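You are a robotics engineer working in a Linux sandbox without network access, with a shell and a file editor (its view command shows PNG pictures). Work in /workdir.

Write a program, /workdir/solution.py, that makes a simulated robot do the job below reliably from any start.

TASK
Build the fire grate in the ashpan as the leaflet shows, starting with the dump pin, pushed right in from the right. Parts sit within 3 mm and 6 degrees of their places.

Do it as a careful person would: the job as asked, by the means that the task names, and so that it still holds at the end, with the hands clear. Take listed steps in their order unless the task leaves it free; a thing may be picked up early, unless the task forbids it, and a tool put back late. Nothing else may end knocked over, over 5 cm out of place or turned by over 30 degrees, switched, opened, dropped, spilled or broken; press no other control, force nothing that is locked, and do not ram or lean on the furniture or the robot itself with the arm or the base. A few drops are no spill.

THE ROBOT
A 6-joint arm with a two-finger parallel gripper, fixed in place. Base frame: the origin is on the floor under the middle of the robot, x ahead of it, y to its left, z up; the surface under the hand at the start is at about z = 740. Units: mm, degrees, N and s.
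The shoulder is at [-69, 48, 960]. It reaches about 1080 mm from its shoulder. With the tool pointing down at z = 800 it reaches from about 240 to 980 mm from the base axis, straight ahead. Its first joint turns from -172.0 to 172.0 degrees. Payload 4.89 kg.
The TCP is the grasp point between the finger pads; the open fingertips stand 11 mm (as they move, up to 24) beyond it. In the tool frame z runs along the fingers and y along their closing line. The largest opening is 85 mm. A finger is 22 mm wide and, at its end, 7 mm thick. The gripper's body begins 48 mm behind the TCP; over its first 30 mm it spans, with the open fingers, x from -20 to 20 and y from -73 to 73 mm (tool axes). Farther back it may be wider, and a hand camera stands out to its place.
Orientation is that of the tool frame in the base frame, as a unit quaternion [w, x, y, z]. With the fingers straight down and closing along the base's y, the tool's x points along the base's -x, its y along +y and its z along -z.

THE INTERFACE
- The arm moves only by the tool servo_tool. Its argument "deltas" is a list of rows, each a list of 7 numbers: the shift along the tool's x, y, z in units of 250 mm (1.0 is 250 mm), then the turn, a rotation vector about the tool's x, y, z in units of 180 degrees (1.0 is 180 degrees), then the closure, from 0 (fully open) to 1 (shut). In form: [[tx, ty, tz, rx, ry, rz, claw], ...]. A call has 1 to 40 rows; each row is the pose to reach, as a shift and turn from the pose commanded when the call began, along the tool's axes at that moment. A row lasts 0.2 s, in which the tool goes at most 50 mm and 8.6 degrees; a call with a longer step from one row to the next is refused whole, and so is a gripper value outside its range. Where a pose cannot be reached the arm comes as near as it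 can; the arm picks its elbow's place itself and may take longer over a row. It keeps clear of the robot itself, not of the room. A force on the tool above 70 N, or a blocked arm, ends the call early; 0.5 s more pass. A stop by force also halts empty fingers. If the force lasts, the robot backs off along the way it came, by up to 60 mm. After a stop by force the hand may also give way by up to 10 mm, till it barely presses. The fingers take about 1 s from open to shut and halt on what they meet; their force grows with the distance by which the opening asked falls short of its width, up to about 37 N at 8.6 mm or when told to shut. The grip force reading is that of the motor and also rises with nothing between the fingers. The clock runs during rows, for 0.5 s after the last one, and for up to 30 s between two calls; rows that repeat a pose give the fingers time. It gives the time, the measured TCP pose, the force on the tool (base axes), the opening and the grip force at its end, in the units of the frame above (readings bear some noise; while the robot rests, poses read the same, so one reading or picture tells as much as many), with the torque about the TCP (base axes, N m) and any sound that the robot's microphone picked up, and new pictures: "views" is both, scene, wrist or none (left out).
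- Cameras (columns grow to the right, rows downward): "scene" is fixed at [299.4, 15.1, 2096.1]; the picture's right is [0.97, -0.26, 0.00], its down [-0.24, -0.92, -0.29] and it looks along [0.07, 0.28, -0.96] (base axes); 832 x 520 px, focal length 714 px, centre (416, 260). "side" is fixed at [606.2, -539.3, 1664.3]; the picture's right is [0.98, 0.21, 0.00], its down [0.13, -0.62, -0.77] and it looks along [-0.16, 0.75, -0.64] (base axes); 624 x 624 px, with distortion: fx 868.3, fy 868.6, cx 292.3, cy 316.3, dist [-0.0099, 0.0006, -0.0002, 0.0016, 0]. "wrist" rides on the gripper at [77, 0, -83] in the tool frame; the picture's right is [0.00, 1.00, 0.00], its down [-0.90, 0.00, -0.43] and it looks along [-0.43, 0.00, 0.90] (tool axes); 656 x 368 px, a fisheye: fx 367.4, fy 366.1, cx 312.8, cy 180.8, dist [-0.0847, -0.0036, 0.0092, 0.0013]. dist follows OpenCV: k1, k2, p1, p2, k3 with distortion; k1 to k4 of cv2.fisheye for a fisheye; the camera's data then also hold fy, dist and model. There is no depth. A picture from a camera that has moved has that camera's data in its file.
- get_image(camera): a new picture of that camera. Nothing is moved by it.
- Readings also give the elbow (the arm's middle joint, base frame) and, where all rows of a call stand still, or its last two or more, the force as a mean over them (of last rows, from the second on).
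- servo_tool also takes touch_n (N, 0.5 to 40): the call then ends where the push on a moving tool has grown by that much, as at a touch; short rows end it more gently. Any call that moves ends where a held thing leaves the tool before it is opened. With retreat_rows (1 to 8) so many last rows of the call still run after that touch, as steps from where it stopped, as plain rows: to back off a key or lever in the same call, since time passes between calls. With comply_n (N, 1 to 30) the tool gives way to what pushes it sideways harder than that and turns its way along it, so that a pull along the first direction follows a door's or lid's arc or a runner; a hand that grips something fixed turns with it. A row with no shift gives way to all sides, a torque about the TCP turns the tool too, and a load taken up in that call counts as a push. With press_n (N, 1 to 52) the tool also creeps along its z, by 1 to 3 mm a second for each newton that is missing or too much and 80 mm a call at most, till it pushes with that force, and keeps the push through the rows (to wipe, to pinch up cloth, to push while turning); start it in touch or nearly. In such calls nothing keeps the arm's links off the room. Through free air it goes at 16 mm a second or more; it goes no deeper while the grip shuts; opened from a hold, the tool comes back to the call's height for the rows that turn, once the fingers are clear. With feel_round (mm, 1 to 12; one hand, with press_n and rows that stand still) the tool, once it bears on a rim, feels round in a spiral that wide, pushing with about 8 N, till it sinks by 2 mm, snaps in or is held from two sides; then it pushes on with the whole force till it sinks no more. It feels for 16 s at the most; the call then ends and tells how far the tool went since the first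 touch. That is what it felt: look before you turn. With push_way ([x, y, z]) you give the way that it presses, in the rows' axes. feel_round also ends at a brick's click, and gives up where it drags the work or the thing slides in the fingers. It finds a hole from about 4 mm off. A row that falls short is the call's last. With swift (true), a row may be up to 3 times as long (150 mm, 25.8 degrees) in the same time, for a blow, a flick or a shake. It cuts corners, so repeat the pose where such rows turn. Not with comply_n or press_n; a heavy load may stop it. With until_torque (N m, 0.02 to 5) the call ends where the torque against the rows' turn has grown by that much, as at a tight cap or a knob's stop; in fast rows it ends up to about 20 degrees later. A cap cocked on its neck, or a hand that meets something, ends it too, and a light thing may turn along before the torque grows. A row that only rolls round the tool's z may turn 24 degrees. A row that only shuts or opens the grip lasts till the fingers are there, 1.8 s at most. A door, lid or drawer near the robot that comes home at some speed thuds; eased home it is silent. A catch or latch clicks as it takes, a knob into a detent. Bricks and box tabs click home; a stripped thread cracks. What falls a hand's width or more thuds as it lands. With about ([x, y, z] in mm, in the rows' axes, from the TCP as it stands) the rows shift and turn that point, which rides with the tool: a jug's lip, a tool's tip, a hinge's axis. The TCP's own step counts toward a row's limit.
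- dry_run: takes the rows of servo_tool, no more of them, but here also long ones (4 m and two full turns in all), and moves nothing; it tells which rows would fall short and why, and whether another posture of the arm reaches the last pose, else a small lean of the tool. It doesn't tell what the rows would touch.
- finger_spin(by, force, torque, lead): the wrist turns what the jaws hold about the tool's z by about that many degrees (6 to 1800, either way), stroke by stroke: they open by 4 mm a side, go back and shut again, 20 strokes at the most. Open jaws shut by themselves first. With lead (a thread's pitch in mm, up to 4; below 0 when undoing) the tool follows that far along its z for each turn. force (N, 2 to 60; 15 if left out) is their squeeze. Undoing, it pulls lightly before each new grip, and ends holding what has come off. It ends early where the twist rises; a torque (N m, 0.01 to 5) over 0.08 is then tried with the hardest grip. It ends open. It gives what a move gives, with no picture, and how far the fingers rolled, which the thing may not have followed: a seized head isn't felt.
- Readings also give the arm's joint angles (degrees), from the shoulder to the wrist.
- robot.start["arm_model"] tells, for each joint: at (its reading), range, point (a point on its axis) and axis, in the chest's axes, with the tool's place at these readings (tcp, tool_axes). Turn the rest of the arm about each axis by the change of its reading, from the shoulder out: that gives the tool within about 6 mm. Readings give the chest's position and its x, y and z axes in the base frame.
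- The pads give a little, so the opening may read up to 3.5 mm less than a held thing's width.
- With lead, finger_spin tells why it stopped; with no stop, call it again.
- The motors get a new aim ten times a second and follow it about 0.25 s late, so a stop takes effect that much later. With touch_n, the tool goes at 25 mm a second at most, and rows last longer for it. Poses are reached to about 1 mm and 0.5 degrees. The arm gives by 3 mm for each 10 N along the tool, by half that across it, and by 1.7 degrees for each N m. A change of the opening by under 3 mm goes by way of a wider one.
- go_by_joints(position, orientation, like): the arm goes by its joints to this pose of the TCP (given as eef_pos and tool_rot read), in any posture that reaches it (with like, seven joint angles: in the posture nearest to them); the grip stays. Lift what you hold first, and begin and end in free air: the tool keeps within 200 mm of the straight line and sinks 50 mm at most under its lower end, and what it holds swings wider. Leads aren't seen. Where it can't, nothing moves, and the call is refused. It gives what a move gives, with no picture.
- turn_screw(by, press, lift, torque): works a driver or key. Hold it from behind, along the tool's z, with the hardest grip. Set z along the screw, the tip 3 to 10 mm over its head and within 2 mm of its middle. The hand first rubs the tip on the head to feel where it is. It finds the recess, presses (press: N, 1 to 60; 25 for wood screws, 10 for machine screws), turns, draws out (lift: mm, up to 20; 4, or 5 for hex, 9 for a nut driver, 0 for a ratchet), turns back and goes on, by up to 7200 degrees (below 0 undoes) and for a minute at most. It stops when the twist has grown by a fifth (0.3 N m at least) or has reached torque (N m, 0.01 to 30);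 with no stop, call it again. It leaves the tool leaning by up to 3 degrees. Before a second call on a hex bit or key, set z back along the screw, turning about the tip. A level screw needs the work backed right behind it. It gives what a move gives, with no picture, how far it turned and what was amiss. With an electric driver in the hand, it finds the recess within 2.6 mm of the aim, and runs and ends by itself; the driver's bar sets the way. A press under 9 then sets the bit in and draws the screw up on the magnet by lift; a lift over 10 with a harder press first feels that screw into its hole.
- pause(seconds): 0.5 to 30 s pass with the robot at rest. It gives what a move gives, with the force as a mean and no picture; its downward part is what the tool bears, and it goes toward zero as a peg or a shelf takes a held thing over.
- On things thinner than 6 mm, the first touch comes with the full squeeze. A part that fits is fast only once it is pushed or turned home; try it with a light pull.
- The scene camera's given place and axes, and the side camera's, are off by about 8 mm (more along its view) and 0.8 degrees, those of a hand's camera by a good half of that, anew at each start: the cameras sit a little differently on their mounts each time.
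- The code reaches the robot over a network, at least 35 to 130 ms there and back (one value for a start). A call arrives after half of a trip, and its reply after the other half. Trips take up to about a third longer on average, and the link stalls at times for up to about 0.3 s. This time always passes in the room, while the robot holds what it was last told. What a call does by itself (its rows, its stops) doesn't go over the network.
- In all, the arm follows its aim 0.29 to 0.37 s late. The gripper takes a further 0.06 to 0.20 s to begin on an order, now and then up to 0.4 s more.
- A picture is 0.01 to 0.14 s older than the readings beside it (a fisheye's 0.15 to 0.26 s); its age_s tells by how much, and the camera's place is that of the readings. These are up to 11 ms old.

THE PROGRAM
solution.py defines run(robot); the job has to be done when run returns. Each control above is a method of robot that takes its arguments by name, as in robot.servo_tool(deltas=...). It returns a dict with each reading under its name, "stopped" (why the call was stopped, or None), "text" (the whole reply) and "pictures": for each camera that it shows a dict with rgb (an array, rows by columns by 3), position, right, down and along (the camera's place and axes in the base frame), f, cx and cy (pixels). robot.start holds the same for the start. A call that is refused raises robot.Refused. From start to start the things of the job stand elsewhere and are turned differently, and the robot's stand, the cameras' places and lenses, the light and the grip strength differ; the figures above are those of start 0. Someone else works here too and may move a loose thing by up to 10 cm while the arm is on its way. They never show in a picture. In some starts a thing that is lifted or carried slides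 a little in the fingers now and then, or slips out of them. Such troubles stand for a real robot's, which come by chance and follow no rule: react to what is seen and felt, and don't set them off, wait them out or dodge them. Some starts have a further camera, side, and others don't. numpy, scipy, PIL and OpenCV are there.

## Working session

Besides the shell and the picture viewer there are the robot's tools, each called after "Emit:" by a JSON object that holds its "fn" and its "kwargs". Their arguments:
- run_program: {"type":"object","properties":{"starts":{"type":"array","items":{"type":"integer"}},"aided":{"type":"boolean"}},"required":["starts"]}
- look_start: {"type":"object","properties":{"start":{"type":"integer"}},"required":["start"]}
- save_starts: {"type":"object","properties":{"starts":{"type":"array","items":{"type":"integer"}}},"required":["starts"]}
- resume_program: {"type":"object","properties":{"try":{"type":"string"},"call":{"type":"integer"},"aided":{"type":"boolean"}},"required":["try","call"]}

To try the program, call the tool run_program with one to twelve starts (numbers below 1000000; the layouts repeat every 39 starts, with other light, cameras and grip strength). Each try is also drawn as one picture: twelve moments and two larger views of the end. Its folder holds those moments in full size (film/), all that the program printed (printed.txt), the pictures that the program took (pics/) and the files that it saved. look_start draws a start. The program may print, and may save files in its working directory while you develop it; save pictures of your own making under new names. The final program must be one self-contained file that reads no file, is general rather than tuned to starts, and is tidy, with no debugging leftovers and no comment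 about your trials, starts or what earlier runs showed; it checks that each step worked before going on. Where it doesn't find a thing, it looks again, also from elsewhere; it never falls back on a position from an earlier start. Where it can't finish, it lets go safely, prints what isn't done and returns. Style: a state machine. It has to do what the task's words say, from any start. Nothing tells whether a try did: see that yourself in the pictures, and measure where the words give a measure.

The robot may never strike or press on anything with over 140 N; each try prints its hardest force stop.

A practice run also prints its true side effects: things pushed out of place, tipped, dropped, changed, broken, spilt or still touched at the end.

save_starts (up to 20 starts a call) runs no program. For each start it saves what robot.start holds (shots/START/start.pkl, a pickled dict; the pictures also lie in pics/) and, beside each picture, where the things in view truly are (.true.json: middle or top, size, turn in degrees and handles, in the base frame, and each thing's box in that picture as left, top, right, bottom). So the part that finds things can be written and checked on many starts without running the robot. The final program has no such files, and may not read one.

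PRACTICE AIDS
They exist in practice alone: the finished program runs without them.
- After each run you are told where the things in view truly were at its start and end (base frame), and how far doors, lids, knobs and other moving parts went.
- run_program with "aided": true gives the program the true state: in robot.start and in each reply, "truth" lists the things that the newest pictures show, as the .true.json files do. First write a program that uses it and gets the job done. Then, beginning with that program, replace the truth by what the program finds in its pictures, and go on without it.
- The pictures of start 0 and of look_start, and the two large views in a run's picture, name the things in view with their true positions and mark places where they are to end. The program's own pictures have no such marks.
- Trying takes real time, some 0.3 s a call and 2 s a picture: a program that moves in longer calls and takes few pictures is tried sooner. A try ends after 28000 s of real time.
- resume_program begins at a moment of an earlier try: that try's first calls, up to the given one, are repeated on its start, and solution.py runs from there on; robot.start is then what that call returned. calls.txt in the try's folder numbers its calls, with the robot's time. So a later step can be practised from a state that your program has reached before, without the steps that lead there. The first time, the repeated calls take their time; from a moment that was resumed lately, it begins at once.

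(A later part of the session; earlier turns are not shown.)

```bash
cd /workdir && wc -l src/*.py *.py && cat build.sh
```

```text
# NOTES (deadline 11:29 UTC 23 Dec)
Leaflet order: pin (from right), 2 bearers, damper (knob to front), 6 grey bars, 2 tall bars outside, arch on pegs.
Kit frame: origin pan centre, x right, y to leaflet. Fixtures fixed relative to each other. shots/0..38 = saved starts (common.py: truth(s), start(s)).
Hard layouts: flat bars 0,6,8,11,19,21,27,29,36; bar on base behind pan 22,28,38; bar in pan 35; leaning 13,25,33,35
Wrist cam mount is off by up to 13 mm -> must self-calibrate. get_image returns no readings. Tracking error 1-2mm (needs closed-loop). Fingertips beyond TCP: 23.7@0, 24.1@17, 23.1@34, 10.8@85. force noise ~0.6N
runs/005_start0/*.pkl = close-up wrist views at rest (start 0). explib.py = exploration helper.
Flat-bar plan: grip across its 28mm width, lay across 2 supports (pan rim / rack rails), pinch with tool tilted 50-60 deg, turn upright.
Source is in src/*.py (concatenated into solution.py by build.sh). meas.py: view(name), plane() rectified pictures in kit frame (start 0). Kit origin = damper centre + Rz(yaw)@(-185.5,-114.5), z=0 at table (740).
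Tool pose: mean of eef readings and wrist-camera pose is least noisy.
   252 src/a_geom.py
    91 src/b_kit.py
   216 src/c_vision.py
   139 src/d_find.py
   170 src/e_arm.py
    48 ba.py
    34 common.py
    53 dev_log.py
    43 dev_survey.py
    34 explib.py
    91 fitgeo.py
    26 load.py
    24 meas.py
   770 solution.py
    24 sv.py
     8 t1.py
    27 t_cal.py
    14 t_find.py
    12 t_ik.py
    26 t_parts.py
  2102 total
#!/bin/bash
# build.sh [dev files...]  -> solution.py
cd /workdir; cat src/[a-z]_*.py "$@" > solution.py; python3 -m py_compile solution.py && wc -l solution.py
```

```bash
cd /workdir && cat src/a_geom.py src/b_kit.py
```

```text
"""Builds the fire grate in its ashpan, in the order of the leaflet.

The work is planned in the kit's frame: the origin lies on the table under the middle of the
ashpan, x points to its right, y to its back and z up. Units are mm, degrees and N.
"""
import itertools
from dataclasses import dataclass, field
from functools import cached_property, lru_cache

import cv2
import numpy as np
from scipy.spatial.transform import Rotation

# ---------------------------------------------------------------------------------- geometry

X, Y, Z = np.eye(3)


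def turn(axis, degrees):
    return Rotation.from_rotvec(np.asarray(axis, float) * degrees, degrees=True).as_matrix()


def pose(position=(0, 0, 0), rotation=np.eye(3)):
    matrix = np.eye(4)
    matrix[:3, :3], matrix[:3, 3] = rotation, position
    return matrix


def inverse(matrix):
    return pose(-matrix[:3, :3].T @ matrix[:3, 3], matrix[:3, :3].T)


def apply(matrix, points):
    return np.asarray(points, float) @ matrix[:3, :3].T + matrix[:3, 3]


def shifted(matrix, shift):
    return pose(shift) @ matrix


def twisted(matrix, twist):
    """The pose after a shift and a rotation vector, both along its own axes."""
    return matrix @ pose(twist[:3], Rotation.from_rotvec(twist[3:], degrees=True).as_matrix())


def twist_between(first, second):
    step = inverse(first) @ second
    return np.r_[step[:3, 3], Rotation.from_matrix(step[:3, :3]).as_rotvec(degrees=True)]


def length(vectors):
    return np.linalg.norm(vectors, axis=-1)


def unit(vectors):
    return vectors / np.maximum(length(vectors), 1e-9)[..., None]


def dot(first, second):
    return np.sum(first * second, axis=-1)


def heading(vector):
    return np.degrees(np.arctan2(vector[1], vector[0]))


def wrapped(degrees):
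    return (degrees + 180.0) % 360.0 - 180.0


class Prism:
    """A polygon drawn out along one axis; its corners are given in the other two axes."""

    def __init__(self, corners, axis, low, high):
        corners = np.array(corners, float)
        following = np.roll(corners, -1, 0)
        if np.sum(corners[:, 0] * following[:, 1] - corners[:, 1] * following[:, 0]) < 0:
            corners = corners[::-1]
        self.corners, self.sides = corners, np.roll(corners, -1, 0) - corners
        self.axis, self.plane = axis, [k for k in range(3) if k != axis]
        self.low = self.lift(corners.min(0), min(low, high))
        self.high = self.lift(corners.max(0), max(low, high))
        self.is_box = len(corners) == 4 and not self.sides.prod(1).any()

    def lift(self, flat, height):
        points = np.empty(np.shape(flat)[:-1] + (3,))
        points[..., self.plane], points[..., self.axis] = flat, height
        return points

    def encloses(self, flat):
        offset = flat[:, None] - self.corners
        spans = (offset[..., 1] < 0) != (offset[..., 1] < self.sides[:, 1])
        side = offset[..., 0] * self.sides[:, 1] - offset[..., 1] * self.sides[:, 0]
        return (spans & (side * self.sides[:, 1] < 0)).sum(1) % 2 == 1

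    def distance(self, points):
        """Signed distance of points; beyond 15 mm it is that of the bounding box."""
        beyond = np.maximum(self.low - points, points - self.high)
        result = length(np.maximum(beyond, 0)) + np.minimum(beyond.max(1), 0)
        near = result < 15
        if not self.is_box and near.any():
            flat = points[near][:, self.plane]
            offset = flat[:, None] - self.corners
            share = np.clip(dot(offset, self.sides) / dot(self.sides, self.sides), 0, 1)
            across = length(offset - share[..., None] * self.sides).min(1)
            both = np.c_[np.where(self.encloses(flat), -across, across), beyond[near, self.axis]]
            result[near] = length(np.maximum(both, 0)) + np.minimum(both.max(1), 0)
        return result

    def entry(self, origin, rays):
        """The multiple of each ray at which it enters the prism, or infinity."""
        first, second = (self.low - origin) / rays, (self.high - origin) / rays
        start = np.maximum(np.minimum(first, second).max(1), 0)
        end = np.maximum(first, second).min(1)
        result = np.where(start < end, start, np.inf)
        hit = start < end
        if not self.is_box and hit.any():
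            start, end, flat = start[hit], end[hit], rays[hit][:, self.plane]
            offset = self.corners - origin[self.plane]
            cross = flat[:, :1] * self.sides[:, 1] - flat[:, 1:] * self.sides[:, 0] + 1e-12
            at = (offset[:, 0] * self.sides[:, 1] - offset[:, 1] * self.sides[:, 0]) / cross
            share = (offset[:, 0] * flat[:, 1:] - offset[:, 1] * flat[:, :1]) / cross
            valid = (share >= 0) & (share <= 1) & (at >= start[:, None]) & (at <= end[:, None])
            inside = self.encloses(origin[self.plane] + flat * (start[:, None] + 1e-6))
            result[hit] = np.where(inside, start, np.where(valid, at, np.inf).min(1))
        return result

    def edges(self, step):
        """Rows of point, tangent and the normals of the two faces that meet there."""
        along = np.eye(3)[self.axis]
        low, high = self.low[self.axis], self.high[self.axis]
        tangents = self.lift(unit(self.sides), 0)
        normals = self.lift(unit(self.sides)[:, ::-1] * (1, -1), 0)
        rows = []
        for k, corner in enumerate(self.corners):
            for share in spread(length(self.sides[k]), step):
                flat = corner + share * self.sides[k]
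                rows.append((self.lift(flat, low), tangents[k], normals[k], -along))
                rows.append((self.lift(flat, high), tangents[k], normals[k], along))
            for share in spread(high - low, step):
                point = self.lift(corner, low + share * (high - low))
                rows.append((point, along, normals[k - 1], normals[k]))
        return np.array(rows)

    def skin(self, step):
        """Points on the surface, no farther apart than about the step."""
        low, high = self.low[self.axis], self.high[self.axis]
        rim = np.array([corner + share * side for corner, side in zip(self.corners, self.sides)
                        for share in np.arange(0, 1, step / max(length(side), step))])
        grid = lattice(self.low[self.plane], self.high[self.plane], step)
        caps = grid[self.encloses(grid)]
        heights = np.linspace(low, high, int(np.ceil((high - low) / step)) + 1)
        return np.vstack([self.lift(rim, height) for height in heights]
                         + [self.lift(caps, low), self.lift(caps, high)])


def spread(span, step):
    """Evenly spaced shares of a span, none if it is too short to be seen."""
    count = max(round(span / step), 1) if span > 2 else 0
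    return (np.arange(count) + 0.5) / max(count, 1)


def lattice(low, high, step):
    axes = [a + (b - a) * spread(max(b - a, 3), step) for a, b in zip(low, high)]
    return np.stack(np.meshgrid(*axes), -1).reshape(-1, len(axes))


def box(xs, ys, zs):
    return Prism([(xs[0], ys[0]), (xs[1], ys[0]), (xs[1], ys[1]), (xs[0], ys[1])], 2, *zs)


def circle(centre, radius, count=16):
    angles = 2 * np.pi * np.arange(count) / count
    return np.c_[np.cos(angles), np.sin(angles)] * radius + centre


def mirrored(half):
    return list(half) + [(-u, v) for u, v in reversed(half) if u]


class Shape:
    """A union of prisms, with the rims of its holes and its rods as further edges."""

    def __init__(self, prisms, colour=None, holes=(), rods=(), step=4.0):
        self.prisms, self.colour, self.holes, self.rods, self.step = prisms, colour, holes, rods, step
        self.low = np.min([prism.low for prism in prisms], 0)
        self.high = np.max([prism.high for prism in prisms], 0)
        self.bounds, self.middle = box(*zip(self.low, self.high)), (self.low + self.high) / 2

    def distance(self, points):
        result = self.bounds.distance(points)
        near = result < 15
        if near.any():
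            result[near] = np.min([prism.distance(points[near]) for prism in self.prisms], 0)
        return result

    def entry(self, origin, rays):
        rays = rays + 1e-9
        result = self.bounds.entry(origin, rays)
        hit = np.isfinite(result)
        if hit.any():
            result[hit] = np.min([prism.entry(origin, rays[hit]) for prism in self.prisms], 0)
        return result

    @cached_property
    def skin(self):
        return np.vstack([prism.skin(self.step) for prism in self.prisms])

    @cached_property
    def edges(self):
        """Rows of point, tangent and two face normals, without the seams between prisms."""
        rows = []
        for prism in self.prisms:
            edges = prism.edges(self.step)
            point, _, first, second = edges.transpose(1, 0, 2)
            a, b, c = (np.zeros(len(edges), bool) for _ in range(3))
            for other in self.prisms:
                if other is not prism:
                    a |= other.distance(point + 0.2 * (first - second)) < 0
                    b |= other.distance(point + 0.2 * (second - first)) < 0
                    c |= other.distance(point + 0.2 * (first + second)) < 0
            edges[a & c, 2] *= -1
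            edges[b & c, 3] *= -1
            rows.append(edges[~(a | b | c) | (c & (a != b))])
        for centre, normal, radius in self.holes:
            for u, v in circle((0, 0), 1, 12):
                outward = u * np.roll(normal, 1) + v * np.roll(normal, 2)
                rows.append([(centre + radius * outward, np.cross(normal, outward), normal, -outward)])
        return np.vstack(rows)


@dataclass(eq=False)
class Body:
    """A shape at a pose."""
    shape: Shape
    pose: np.ndarray = field(default_factory=pose)

    def distance(self, points):
        return self.shape.distance(apply(inverse(self.pose), points))

    def entry(self, origin, rays):
        return self.shape.entry(apply(inverse(self.pose), origin), rays @ self.pose[:3, :3])

    @property
    def skin(self):
        return apply(self.pose, self.shape.skin)

    @property
    def middle(self):
        return apply(self.pose, self.shape.middle)


# ----------------------------------------------------------------------------------- the kit

# The tint of each colour is log(red / green) and log(blue / green), less those of the table.
GREEN, WOOD, GREY, BROWN, RED, BRASS = range(6)
TINTS = np.float32([(0, 0), (0.42, -0.16), (0.18, 0.15), (0.58, -0.15), (1.15, -0.08), (0.38, -0.45)])

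RIM = 58.0
SLOT_Y = 45.0
HOLE = np.array([62.0, -SLOT_Y, 27.0])
NOTCH_X = np.arange(-42.0, 43.0, 12.0)
RACK_X, RACK_Y, RAIL_TOP = np.arange(-340.0, -129.0, 30.0), -35.0, 23.0


def notches(places, width, mouth, floor, top):
    """The corners of a top edge with chamfered notches, from right to left."""
    half = [(mouth / 2, top), (width / 2, top - 3), (width / 2, floor)]
    return [(place + u, v) for place in sorted(places, reverse=True) for u, v in mirrored(half)]


def ashpan_shape():
    side = ([(-77.5, 8), (77.5, 8), (77.5, RIM)] + notches([SLOT_Y], 6.7, 11, 30, RIM)
            + notches([-SLOT_Y], 6.7, 11, 18, RIM) + [(-77.5, RIM)])
    prisms = [box((-52, 52), (-71.5, 71.5), (8, 11)), box((-52, 52), (71.5, 77.5), (8, RIM)),
              box((-52, 52), (-77.5, -71.5), (8, 17)), box((-52, 52), (-77.5, -71.5), (41.5, RIM))]
    for k in (-1, 1):
        prisms += [Prism(side, 0, k * 52, k * 58),
                   box((k * 27.2, k * 52), (-77.5, -71.5), (17, 41.5)),
                   box((k * 58, k * 62), (-57, -33), (10.4, 56)),
                   box((k * 58, k * 71), (38.2, 62), (11, 57.6)),
                   Prism(circle((k * 64, 50), 2.9, 12), 2, 57.6, 70),
                   box((k * 29, k * 42), (-84.6, -81.4), (8, 49.3)),
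                   box((k * 35.6, k * 42), (-81.4, -77.5), (8, 49.3))]
    return Shape(prisms, GREY)


def wooden_shapes():
    rail = ([(-355, 6), (-115, 6), (-115, RAIL_TOP)] + notches(RACK_X, 8.4, 11, 16, RAIL_TOP)
            + [(-355, RAIL_TOP)])
    post = [(-117, 5), (-93, 5), (-93, 22)] + notches([-105], 8, 13, 15, 22) + [(-117, 22)]
    return [Shape([box((-76, 76), (-94, 81), (0, 7.8))], WOOD),
            Shape([box((-357, -113), (-95, 25), (0, 5.8)), Prism(rail, 1, -83, -77),
                   Prism(rail, 1, 7, 13)], WOOD),
            Shape([box((135, 235), (13, 137), (0, 5.8))], WOOD),
            Shape([box((112, 228), (-119, -91), (0, 4.8)), Prism(post, 0, 119, 125),
                   Prism(post, 0, 215, 221)], WOOD)]


ASHPAN = Body(ashpan_shape())
BOARDS = [Body(shape) for shape in wooden_shapes()]
LEAFLET = Body(Shape([Prism([(168, 0), (480, 0), (365, 280)], 0, -215, 215)]))
TABLE = Body(Shape([box((-2000, 2000), (-2000, 2000), (-50, 0))]))
ROOM = Body(Shape([*LEAFLET.shape.prisms, *TABLE.shape.prisms, box((-900, -630), (-2000, 2000), (0, 900))]))
FIXTURES = [ASHPAN, *BOARDS, LEAFLET]

# Every part has its length along x and its thickness along y, and stands on z = 0.
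BELLY = [(30, 0), (40, 6), (64.5, 6), (70, 11.5)]
FIRE_BAR = Shape([Prism(mirrored(BELLY + [(70, 28)]), 1, -3.5, 3.5)], GREY, step=3)
SIDE_BAR = Shape([Prism(mirrored(BELLY + [(70, 28), (61.5, 37)]), 1, -3.5, 3.5)], BROWN, step=3)
BEARER = Shape([Prism([(-57.4, 2), (-55.4, 0), (55.4, 0), (57.4, 2), (57.4, 26)]
                      + notches(NOTCH_X, 8.4, 11, 16, 26) + [(-57.4, 26)], 1, -3, 3)], GREY, step=3)
DAMPER = Shape([Prism(mirrored([(32.5, 0), (34.8, 2.5), (34.8, 47), (12, 47), (12, 66)]), 1, -1.5, 1.5),
                Prism(circle((0, 55), 7), 1, -12.5, -6.5), Prism(circle((0, 55), 3), 1, -6.5, -1.5)],
               RED, step=3)
ARCH = Shape([Prism(mirrored([(0, 39.2), (15, 38.3), (30, 35.3), (44, 30), (48.5, 26.6), (51.6, 22),
                              (51.6, 1.6), (71, 1.6), (71, 0), (50, 0), (50, 21.5), (47.3, 25.5),
                              (43.2, 28.6), (29.6, 33.8), (14.8, 36.7), (0, 37.6)]), 1, -17, 17)],
             GREY, holes=[((x, 0, 1.6), Z, 3.4) for x in (-64, 64)], step=3)
# The pin's origin is on its axis, where the shaft meets the head; its tip lies at x = -133.
PIN = Shape([Prism(circle((0, 0), 3, 12), 0, -133, 0), Prism(circle((0, 0), 8), 0, 0, 18)], GREY,
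            rods=[(-125, -2, 3, GREY), (2, 16, 8, BRASS)], step=3)


def fingertip(opening):
    """How far the fingertips stand beyond the TCP."""
    return float(np.interp(opening, (0, 17, 34, 50, 68, 85), (24, 24.1, 23.1, 20.8, 16.8, 11)))


@lru_cache(maxsize=None)
def hand_shape(opening, margin=0.0):
    """The gripper and its camera in the tool's frame; the first two prisms are the pads."""
    half, tip = opening / 2, fingertip(opening)
    pieces = [(11, half, half + 7.5, tip - 38, tip), (8, half + 7, half + 13, tip - 38, tip - 12),
              (20, half, half + 15, tip - 62, tip - 37), (15, half, half + 33, tip - 65, tip - 44),
              (20, 0, max(half + 33, 63), -105, tip - 62), (38, 0, 38, -150, -72), (50, 0, 50, -300, -150)]
    prisms = [box((-x - margin, x + margin), (k * (inner - margin), k * (outer + margin)), (back, front + margin))
              for x, inner, outer, back, front in pieces for k in (-1, 1)]
    if not margin:
        prisms += [box((55, 102), (-22, 22), (-122, -68)), box((-68, -35), (-35, 35), (-160, -90))]
    return Shape(prisms, step=5)
```

```bash
cd /workdir && cat src/c_vision.py src/d_find.py
```

```text
# ------------------------------------------------------------------------------------ vision

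class View:
    """A picture, with the pose of the camera that took it and the colour class of each pixel."""

    def __init__(self, picture, table_tint=None, opening=0.0):
        self.focal = np.array([picture["f"], picture.get("fy", picture["f"])])
        self.centre = np.array([picture["cx"], picture["cy"]])
        self.model, self.distortion = picture.get("model"), np.array(picture.get("dist", np.zeros(5)))
        self.pose = pose(picture["position"], np.c_[picture["right"], picture["down"], picture["along"]])
        self.tool, self.hand, self.opening = None, [], opening
        rgb = np.asarray(picture["rgb"], np.float32)
        self.image = cv2.GaussianBlur(rgb, (0, 0), 0.6)
        smooth = cv2.GaussianBlur(rgb, (0, 0), 0.8) + 6
        chroma = np.log(smooth[..., [0, 2]] / smooth[..., [1]])
        if table_tint is None:
            green = chroma[(chroma[..., 0] < -0.04) & (chroma[..., 1] < 0) & (chroma.sum(2) < -0.17)]
            table_tint = np.median(green, 0) if len(green) else np.float32((-0.16, -0.2))
        self.table_tint = table_tint
        gaps = np.array([length(chroma - table_tint - tint) ** 2 for tint in TINTS])
        odds = np.exp((gaps.min(0) - gaps) / 0.008)
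        self.shares = odds / odds.sum(0)

    def place(self, tool, mount):
        """Sets a wrist view's pose from that of the tool in the kit's frame."""
        self.pose = tool @ mount
        self.hand = [Body(hand_shape(round(self.opening), 1.0), tool)]

    def project(self, points):
        x, y, z = np.moveaxis(apply(inverse(self.pose), points), -1, 0)
        if self.model == "fisheye":
            radius = np.maximum(np.hypot(x, y), 1e-9)
            angle = np.minimum(np.arctan2(radius, z), 1.4)
            scale = angle * np.polyval([*self.distortion[::-1], 1], angle ** 2) / radius
        else:
            z = np.maximum(z, 1.0)
            scale = (1 + self.distortion[0] * np.minimum((x * x + y * y) / z ** 2, 1)) / z
        return (np.stack([x * scale, y * scale], -1) * self.focal + self.centre).astype(np.float32)

    def shows(self, points, blockers=(), border=4):
        """Which of the points lie in the picture with nothing in front of them."""
        pixels, size = self.project(points), np.array(self.image.shape[1::-1])
        seen = ((pixels > border) & (pixels < size - border)).all(1)
        rays = points - self.pose[:3, 3]
        seen &= unit(rays) @ self.pose[:3, 2] > 0.5
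        for blocker in [*self.hand, *blockers]:
            seen[seen] = (blocker.entry(self.pose[:3, 3], rays[seen]) - 1) * length(rays[seen]) > -1.0
        return seen


def sample(image, pixels):
    """The image at a grid of pixels, zero outside."""
    pixels = np.asarray(pixels, np.float32)
    return cv2.remap(image, pixels[..., 0], pixels[..., 1], cv2.INTER_LINEAR)


def pick(image, pixels):
    """The image at a list of pixels, zero outside."""
    column, row = np.clip(pixels + 1.5, 0, np.add(image.shape[::-1], 1)).astype(int).T
    return np.pad(image, 1)[row, column]


def outline(body, eye):
    """The body's edges as seen from a place: points, tangents, outward normals, colours.

    The colour is that inside a silhouette edge, and zero at an edge between two visible faces.
    """
    shape, eye = body.shape, apply(inverse(body.pose), eye)
    point, tangent, first, second = shape.edges.transpose(1, 0, 2)
    ray = unit(eye - point)
    a, b = dot(first, ray), dot(second, ray)
    silhouette = a * b < 0
    keep = silhouette | ((np.minimum(a, b) > 0.15) & (dot(first, second) < 0.7))
    outward, colour = first + second, silhouette[:, None] * shape.colour
    if shape.rods:
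        keep &= silhouette & (abs(tangent[:, 0]) < 0.5) & (point[:, 0] > 1)
        colour[:] = shape.rods[-1][3]
    rows = [np.hstack([point, tangent, outward, colour])[keep]]
    for start, end, radius, rod_colour in shape.rods:
        side = unit(np.cross(X, eye))
        rows += [[np.r_[X * x + k * radius * side, X, k * side, rod_colour]
                  for x in np.arange(start, end, shape.step)] for k in (-1, 1)]
    rows = np.vstack(rows)
    rows = rows[length(np.cross(unit(eye - rows[:, :3]), rows[:, 3:6])) > 0.3]
    rotation = body.pose[:3, :3].T
    return apply(body.pose, rows[:, :3]), rows[:, 3:6] @ rotation, rows[:, 6:9] @ rotation, rows[:, 9].astype(int)


@dataclass
class Matches:
    """Edge points, with the way across each edge in pixels per mm and the picture's edge along it."""
    points: np.ndarray
    across: np.ndarray
    offset: np.ndarray
    weight: np.ndarray
    silhouette: np.ndarray

    def slopes(self, frame):
        """How the offsets change with a twist along the axes of a frame."""
        rotation = frame[:3, :3]
        lever = np.cross(self.points - frame[:3, 3], self.across)
        return np.hstack([self.across @ rotation, np.radians(lever @ rotation)])


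def match_edges(view, body, blockers, reach):
    """Looks for each visible edge of the body within so many pixels of where it should be."""
    eye = view.pose[:3, 3]
    points, tangents, outward, colours = outline(body, eye)
    seen = view.shows(points, [body, *blockers], 4 + reach)
    if reach > 4:
        seen &= colours > 0
    points, tangents, outward, colours = points[seen], tangents[seen], outward[seen], colours[seen]
    if not len(points):
        return Matches(points, points, np.zeros(0), np.zeros(0), np.zeros(0, bool))
    across = unit(np.cross(points - eye, tangents))
    across *= np.where(dot(across, outward) < 0, -1, 1)[:, None]
    pixel_size = length(points - eye)[:, None] / view.focal[0]
    pixels = view.project(points)
    out = view.project(points + across * pixel_size) - pixels
    along = unit(view.project(points + tangents) - pixels)
    steps = np.arange(-np.ceil(reach) - 2.5, np.ceil(reach) + 2.6, 0.5)
    grid = pixels[:, None] + out[:, None] * steps[:, None]
    profile = np.mean([sample(view.image, grid + k * along[:, None]) for k in (-2, -1, 0, 1, 2)], 0)
    slope = length(profile[:, 2:] - profile[:, :-2]) / np.sqrt(profile[:, 1:-1].mean(2) + 20)
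    before, peak, after = slope[:, 3:-5], slope[:, 4:-4], slope[:, 5:-3]
    steps = steps[5:-5]
    score = ((peak > before) & (peak >= after) & (peak > 0.35)) * np.minimum(peak, 2.5) ** 0.5
    score = score * np.exp(-(steps / reach) ** 2)
    silhouette = colours > 0
    for colour in np.unique(colours[silhouette]):
        rows = colours == colour
        share = np.mean([sample(view.shares[colour], grid[rows] + k * along[rows, None]) for k in (-2, 0, 2)], 0)
        score[rows] *= (0.02 + share[:, 1:-9]) * (1.15 - share[:, 10:])
    best = np.arange(len(points)), score.argmax(1)
    refined = 0.25 * (before[best] - after[best]) / (before[best] - 2 * peak[best] + after[best] - 1e-9)
    weight = np.minimum(score[best] * np.exp((steps[best[1]] / reach) ** 2), 1)
    return Matches(points, across / pixel_size, steps[best[1]] + np.clip(refined, -0.5, 0.5), weight, silhouette)


def robust_step(slopes, offset, weight, reach, gap, slack):
    """The step that best explains the offsets, given that the prior guess lies at the gap."""
    step, noise = np.zeros(slopes.shape[1]), 1.0 + 0.3 * reach
    for width in reach * np.array([1.5, 1, 0.7, 0.5, 0.5, 0.5]):
        trust = weight / (1 + ((offset - slopes @ step) / width) ** 2) ** 2 / noise ** 2
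        weighted = slopes.T * trust
        step = np.linalg.solve(weighted @ slopes + np.diag(slack ** -2.0), weighted @ offset + gap / slack ** 2)
    return step


def joined(matches):
    return Matches(*(np.concatenate(column) for column in zip(*(vars(m).values() for m in matches))))


def fit(body, views, blockers, slack, reaches=(7, 5, 3, 2, 1.5)):
    """Moves the body onto its edges in the views; gives the share of its outline that fits.

    The slack tells how far off the body may be along and about its own axes.
    """
    guess, slack = body.pose, np.array(slack, float)
    for reach in reaches:
        found = joined([match_edges(view, body, blockers, reach) for view in views])
        slopes = found.slopes(body.pose)
        step = robust_step(slopes, found.offset, found.weight, reach, twist_between(body.pose, guess), slack)
        body.pose = twisted(body.pose, step)
    close = (abs(found.offset - slopes @ step) < 1.0) * np.minimum(found.weight / 0.12, 1)
    return close[found.silhouette].sum() / max(found.silhouette.sum(), 25)


def calibrate(views, kit, mount, reaches):
    """Fits the kit's pose and the wrist camera's mount to the fixtures in the views."""
    slack = np.array([30, 30, 30, 0.01, 0.01, 5, 8, 8, 16, 1, 1, 1])
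    for reach in reaches:
        slopes, matches = [], []
        for view in views:
            view.place(inverse(kit) @ view.tool, mount)
            for body in BOARDS + [ASHPAN] * (reach < 8):
                matches.append(match_edges(view, body, [ASHPAN] * (body is not ASHPAN), reach))
                slopes.append(np.hstack([matches[-1].slopes(pose()), -matches[-1].slopes(view.pose)]))
        found, slopes = joined(matches), np.vstack(slopes)
        step = robust_step(slopes, found.offset, found.weight, reach, np.zeros(12), slack)
        kit, mount = twisted(kit, step[:6]), twisted(mount, step[6:])
    for view in views:
        view.place(inverse(kit) @ view.tool, mount)
    return kit, mount, np.average(abs(found.offset - slopes @ step) < 0.7, weights=found.weight + 1e-9)


def plan_grid(low, high, step, height):
    xs, ys = np.meshgrid(np.arange(low[0], high[0], step), np.arange(low[1], high[1], step))
    return np.stack([xs, ys, np.full(xs.shape, float(height))], -1)


def turned_templates(template, reach, step, yaws):
    """The template, a function of points, on a square grid for each of the yaws."""
    cells = round(reach / step)
    grid = plan_grid((-cells * step,) * 2, ((cells + 0.5) * step,) * 2, step, 0)
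    for yaw in yaws:
        yield template(grid.reshape(-1, 3) @ turn(Z, yaw)).reshape(grid.shape[:2]).astype(np.float32)


def find_kit(view, around, span, step, yaws):
    """Finds the pattern of the wooden boards on the table; gives the kit's pose and a score."""
    def boards(points):
        gap = np.min([board.distance(points + 3 * Z) for board in BOARDS], 0)
        wooden = (gap < 0) & (ASHPAN.distance(points + 10 * Z) > 0)
        return (wooden - 0.5 * (~wooden & (gap < 14))) / wooden.sum()

    grid = plan_grid(around[:2] - span, around[:2] + span, step, around[2] + 8)
    wood = sample(cv2.GaussianBlur(view.shares[WOOD] + view.shares[BROWN], (0, 0), 1), view.project(grid))
    best = 0.0, pose()
    for yaw, template in zip(yaws, turned_templates(boards, 385, step, yaws)):
        _, score, _, (column, row) = cv2.minMaxLoc(cv2.filter2D(wood, -1, template, borderType=cv2.BORDER_CONSTANT))
        if score > best[0]:
            best = score, pose(grid[row, column] - 8 * Z, turn(Z, yaw))
    return best[1], best[0]


# ------------------------------------------------------------------------- finding the parts

SURE, LIKELY = 0.68, 0.42
NARROW, WIDE = 10.0, 30.0
# How each part may lie in a narrow or a wide strip of the plan: a roll, then a turn about z.
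STANDING, FLAT = [(0, 0), (180, 0)], [(90, 0), (-90, 0)]
RESTS = {FIRE_BAR: {NARROW: STANDING, WIDE: FLAT},
         SIDE_BAR: {NARROW: STANDING, WIDE: FLAT},
         PIN: {NARROW: [(0, 0), (0, 180)]},
         ARCH: {WIDE: STANDING + FLAT},
         BEARER: {NARROW: STANDING, WIDE: FLAT},
         DAMPER: {NARROW: [(0, 0), (0, 180)], WIDE: list(itertools.product((90, -90), range(0, 360, 30)))}}


def near(bodies, point, reach):
    return [body for body in bodies if body.distance(point[None])[0] < reach]


def examine(body, views, bodies, slack=(8, 8, 8, 8, 6, 6), reaches=(9, 6, 4, 2.5, 1.5)):
    """Fits the body to the views that show it best; gives the share of its outline that fits."""
    blockers = near([other for other in bodies if other is not body], body.middle, 130)
    points = body.skin[::len(body.shape.skin) // 25]
    merits = [view.shows(points, blockers).mean() / length(view.pose[:3, 3] - body.middle) for view in views]
    chosen = [views[k] for k in np.argsort(merits)[::-1][:5] if merits[k] > 0]
    return fit(body, chosen, blockers, slack, reaches) if chosen else 0.0


def hull(views, low, high):
    """The points of a box that no view shows against the bare table or a bare board."""
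    points = lattice(low, high, 3.3).astype(np.float32)
    for view in views:
        bare = cv2.erode(view.shares[GREEN] + view.shares[WOOD], np.ones((3, 3)))
        points = points[pick(bare, view.project(points)) < 0.5]
    return points


def unexplained(points, colour, views, bodies):
    """Those of the points that have the colour in two views where no known body accounts for it."""
    matches = np.array([pick(view.shares[colour], view.project(points)) > 0.5 for view in views])
    keep = matches.sum(0) >= 2
    for body in bodies:
        keep[keep] = body.distance(points[keep]) > 2.5
    points, matches = points[keep].astype(float), matches[:, keep]
    alike = [body for body in bodies if body.shape.colour in (colour, None)]
    for view, match in zip(views, matches):
        eye = view.pose[:3, 3]
        for body in [*view.hand, *alike]:
            match[match] = np.isinf(body.entry(eye, points[match] - eye))
    return points[matches.sum(0) >= 2]


def blobs(points):
    """The points, split into groups that hang together in the plan, the largest first."""
    if not len(points):
        return []
    cells = ((points[:, :2] - points[:, :2].min(0)) // 6).astype(int)
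    plan = np.zeros(cells.max(0) + 1, np.uint8)
    plan[tuple(cells.T)] = 1
    count, labels = cv2.connectedComponents(cv2.dilate(plan, np.ones((2, 2))))
    groups = [points[labels[tuple(cells.T)] == k] for k in range(1, count)]
    return sorted((group for group in groups if len(group) >= 25), key=len, reverse=True)


def strip(points, span, width):
    """The frame of the strip that holds most of the points, and which points lie in it."""
    plan, best = np.unique(points[:, :2], axis=0), (0, 0, 0)
    for yaw in range(0, 180, 2):
        flat = plan @ turn(Z, yaw)[:2, :2]
        cells = ((flat - flat.min(0)) // 2).astype(int)
        counts = np.zeros(cells.max(0) + 1, np.float32)
        np.add.at(counts, tuple(cells.T), 1)
        sums = cv2.boxFilter(counts, -1, (int(width // 2) | 1, int(span // 2) | 1), normalize=False,
                             borderType=cv2.BORDER_CONSTANT)
        if sums.max() > best[0]:
            best = sums.max(), yaw, flat.min(0) + 2 * np.argwhere(sums == sums.max())[0] + 1
    flat = points[:, :2] @ turn(Z, best[1])[:2, :2]
    inside = (abs(flat - best[2]) < (span / 2 + 6, width / 2 + 3)).all(1)
    along = flat[inside, 0] - (flat[inside, 0].min() + flat[inside, 0].max()) / 2
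    slope, middle = np.linalg.lstsq(np.c_[along, np.ones(len(along))], points[inside], rcond=None)[0]
    pitch = np.degrees(np.arcsin(unit(slope)[2]))
    return pose(middle, turn(Z, heading(slope)) @ turn(Y, -pitch * (abs(pitch) > 7))), inside


def identify(points, shapes, views, bodies):
    """The best part for a group of points, its merit, and the points that have been tried."""
    best, tried = (0.0, None), np.zeros(len(points), bool)
    strips = lru_cache(None)(lambda span, width: strip(points, span, width))
    for shape in shapes:
        for width, rests in RESTS[shape].items():
            frame, inside = strips(76 if shape is DAMPER else 144, width)
            tried |= inside & (width == min(min(RESTS[other]) for other in shapes))
            for roll, yaw in rests:
                body = Body(shape, frame @ pose(rotation=turn(Z, yaw) @ turn(X, roll)) @ pose(-shape.middle))
                merit = examine(body, views, bodies)
                if merit > best[0] and body.skin[:, 2].min() > -4:
                    best = merit, body
            if best[0] > SURE:
                return best[1], best[0], tried
    return best[1], best[0], tried


def find_parts(views, wanted, guesses, bodies, low, high):
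    """Finds the wanted shapes, first among the guesses and then anywhere in a box."""
    found, wanted = [], list(wanted)

    def accept(body):
        if body.shape in wanted and all(other.distance(body.skin).min() > -2.5 for other in found):
            wanted.remove(body.shape)
            found.append(body)
            return True

    points = hull(views, low, high)
    for guess in guesses:
        inside = np.sum(guess.distance(points) < 1) * 3.3 ** 3
        body = Body(guess.shape, guess.pose)
        if body.shape in wanted and inside > 1500 and examine(body, views, bodies + found, (2,) * 6, (4, 2.5, 1.5)) > LIKELY:
            accept(body)
    for colour in (RED, BROWN, GREY):
        if not any(shape.colour == colour for shape in wanted):
            continue
        groups = blobs(unexplained(points, colour, views, bodies + found))
        for _ in range(25):
            shapes = [shape for shape in RESTS if shape in wanted and shape.colour == colour]
            if not (groups and shapes):
                break
            group = groups.pop(0)
            body, merit, tried = identify(group, shapes, views, bodies + found)
            if merit > LIKELY and accept(body):
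                tried = body.distance(group) < 7
            groups = sorted(groups + blobs(group[~tried]), key=len, reverse=True)
    return found


def stored_parts():
    """Parts as they would stand in the rack and on the stand."""
    bars = [Body(shape, pose((x, RACK_Y, 10), turn(Z, 90))) for shape in (SIDE_BAR, FIRE_BAR) for x in RACK_X]
    return bars + [Body(shape, pose((185, y, 6))) for shape, y in ((DAMPER, 120), (BEARER, 75), (BEARER, 30))]
```

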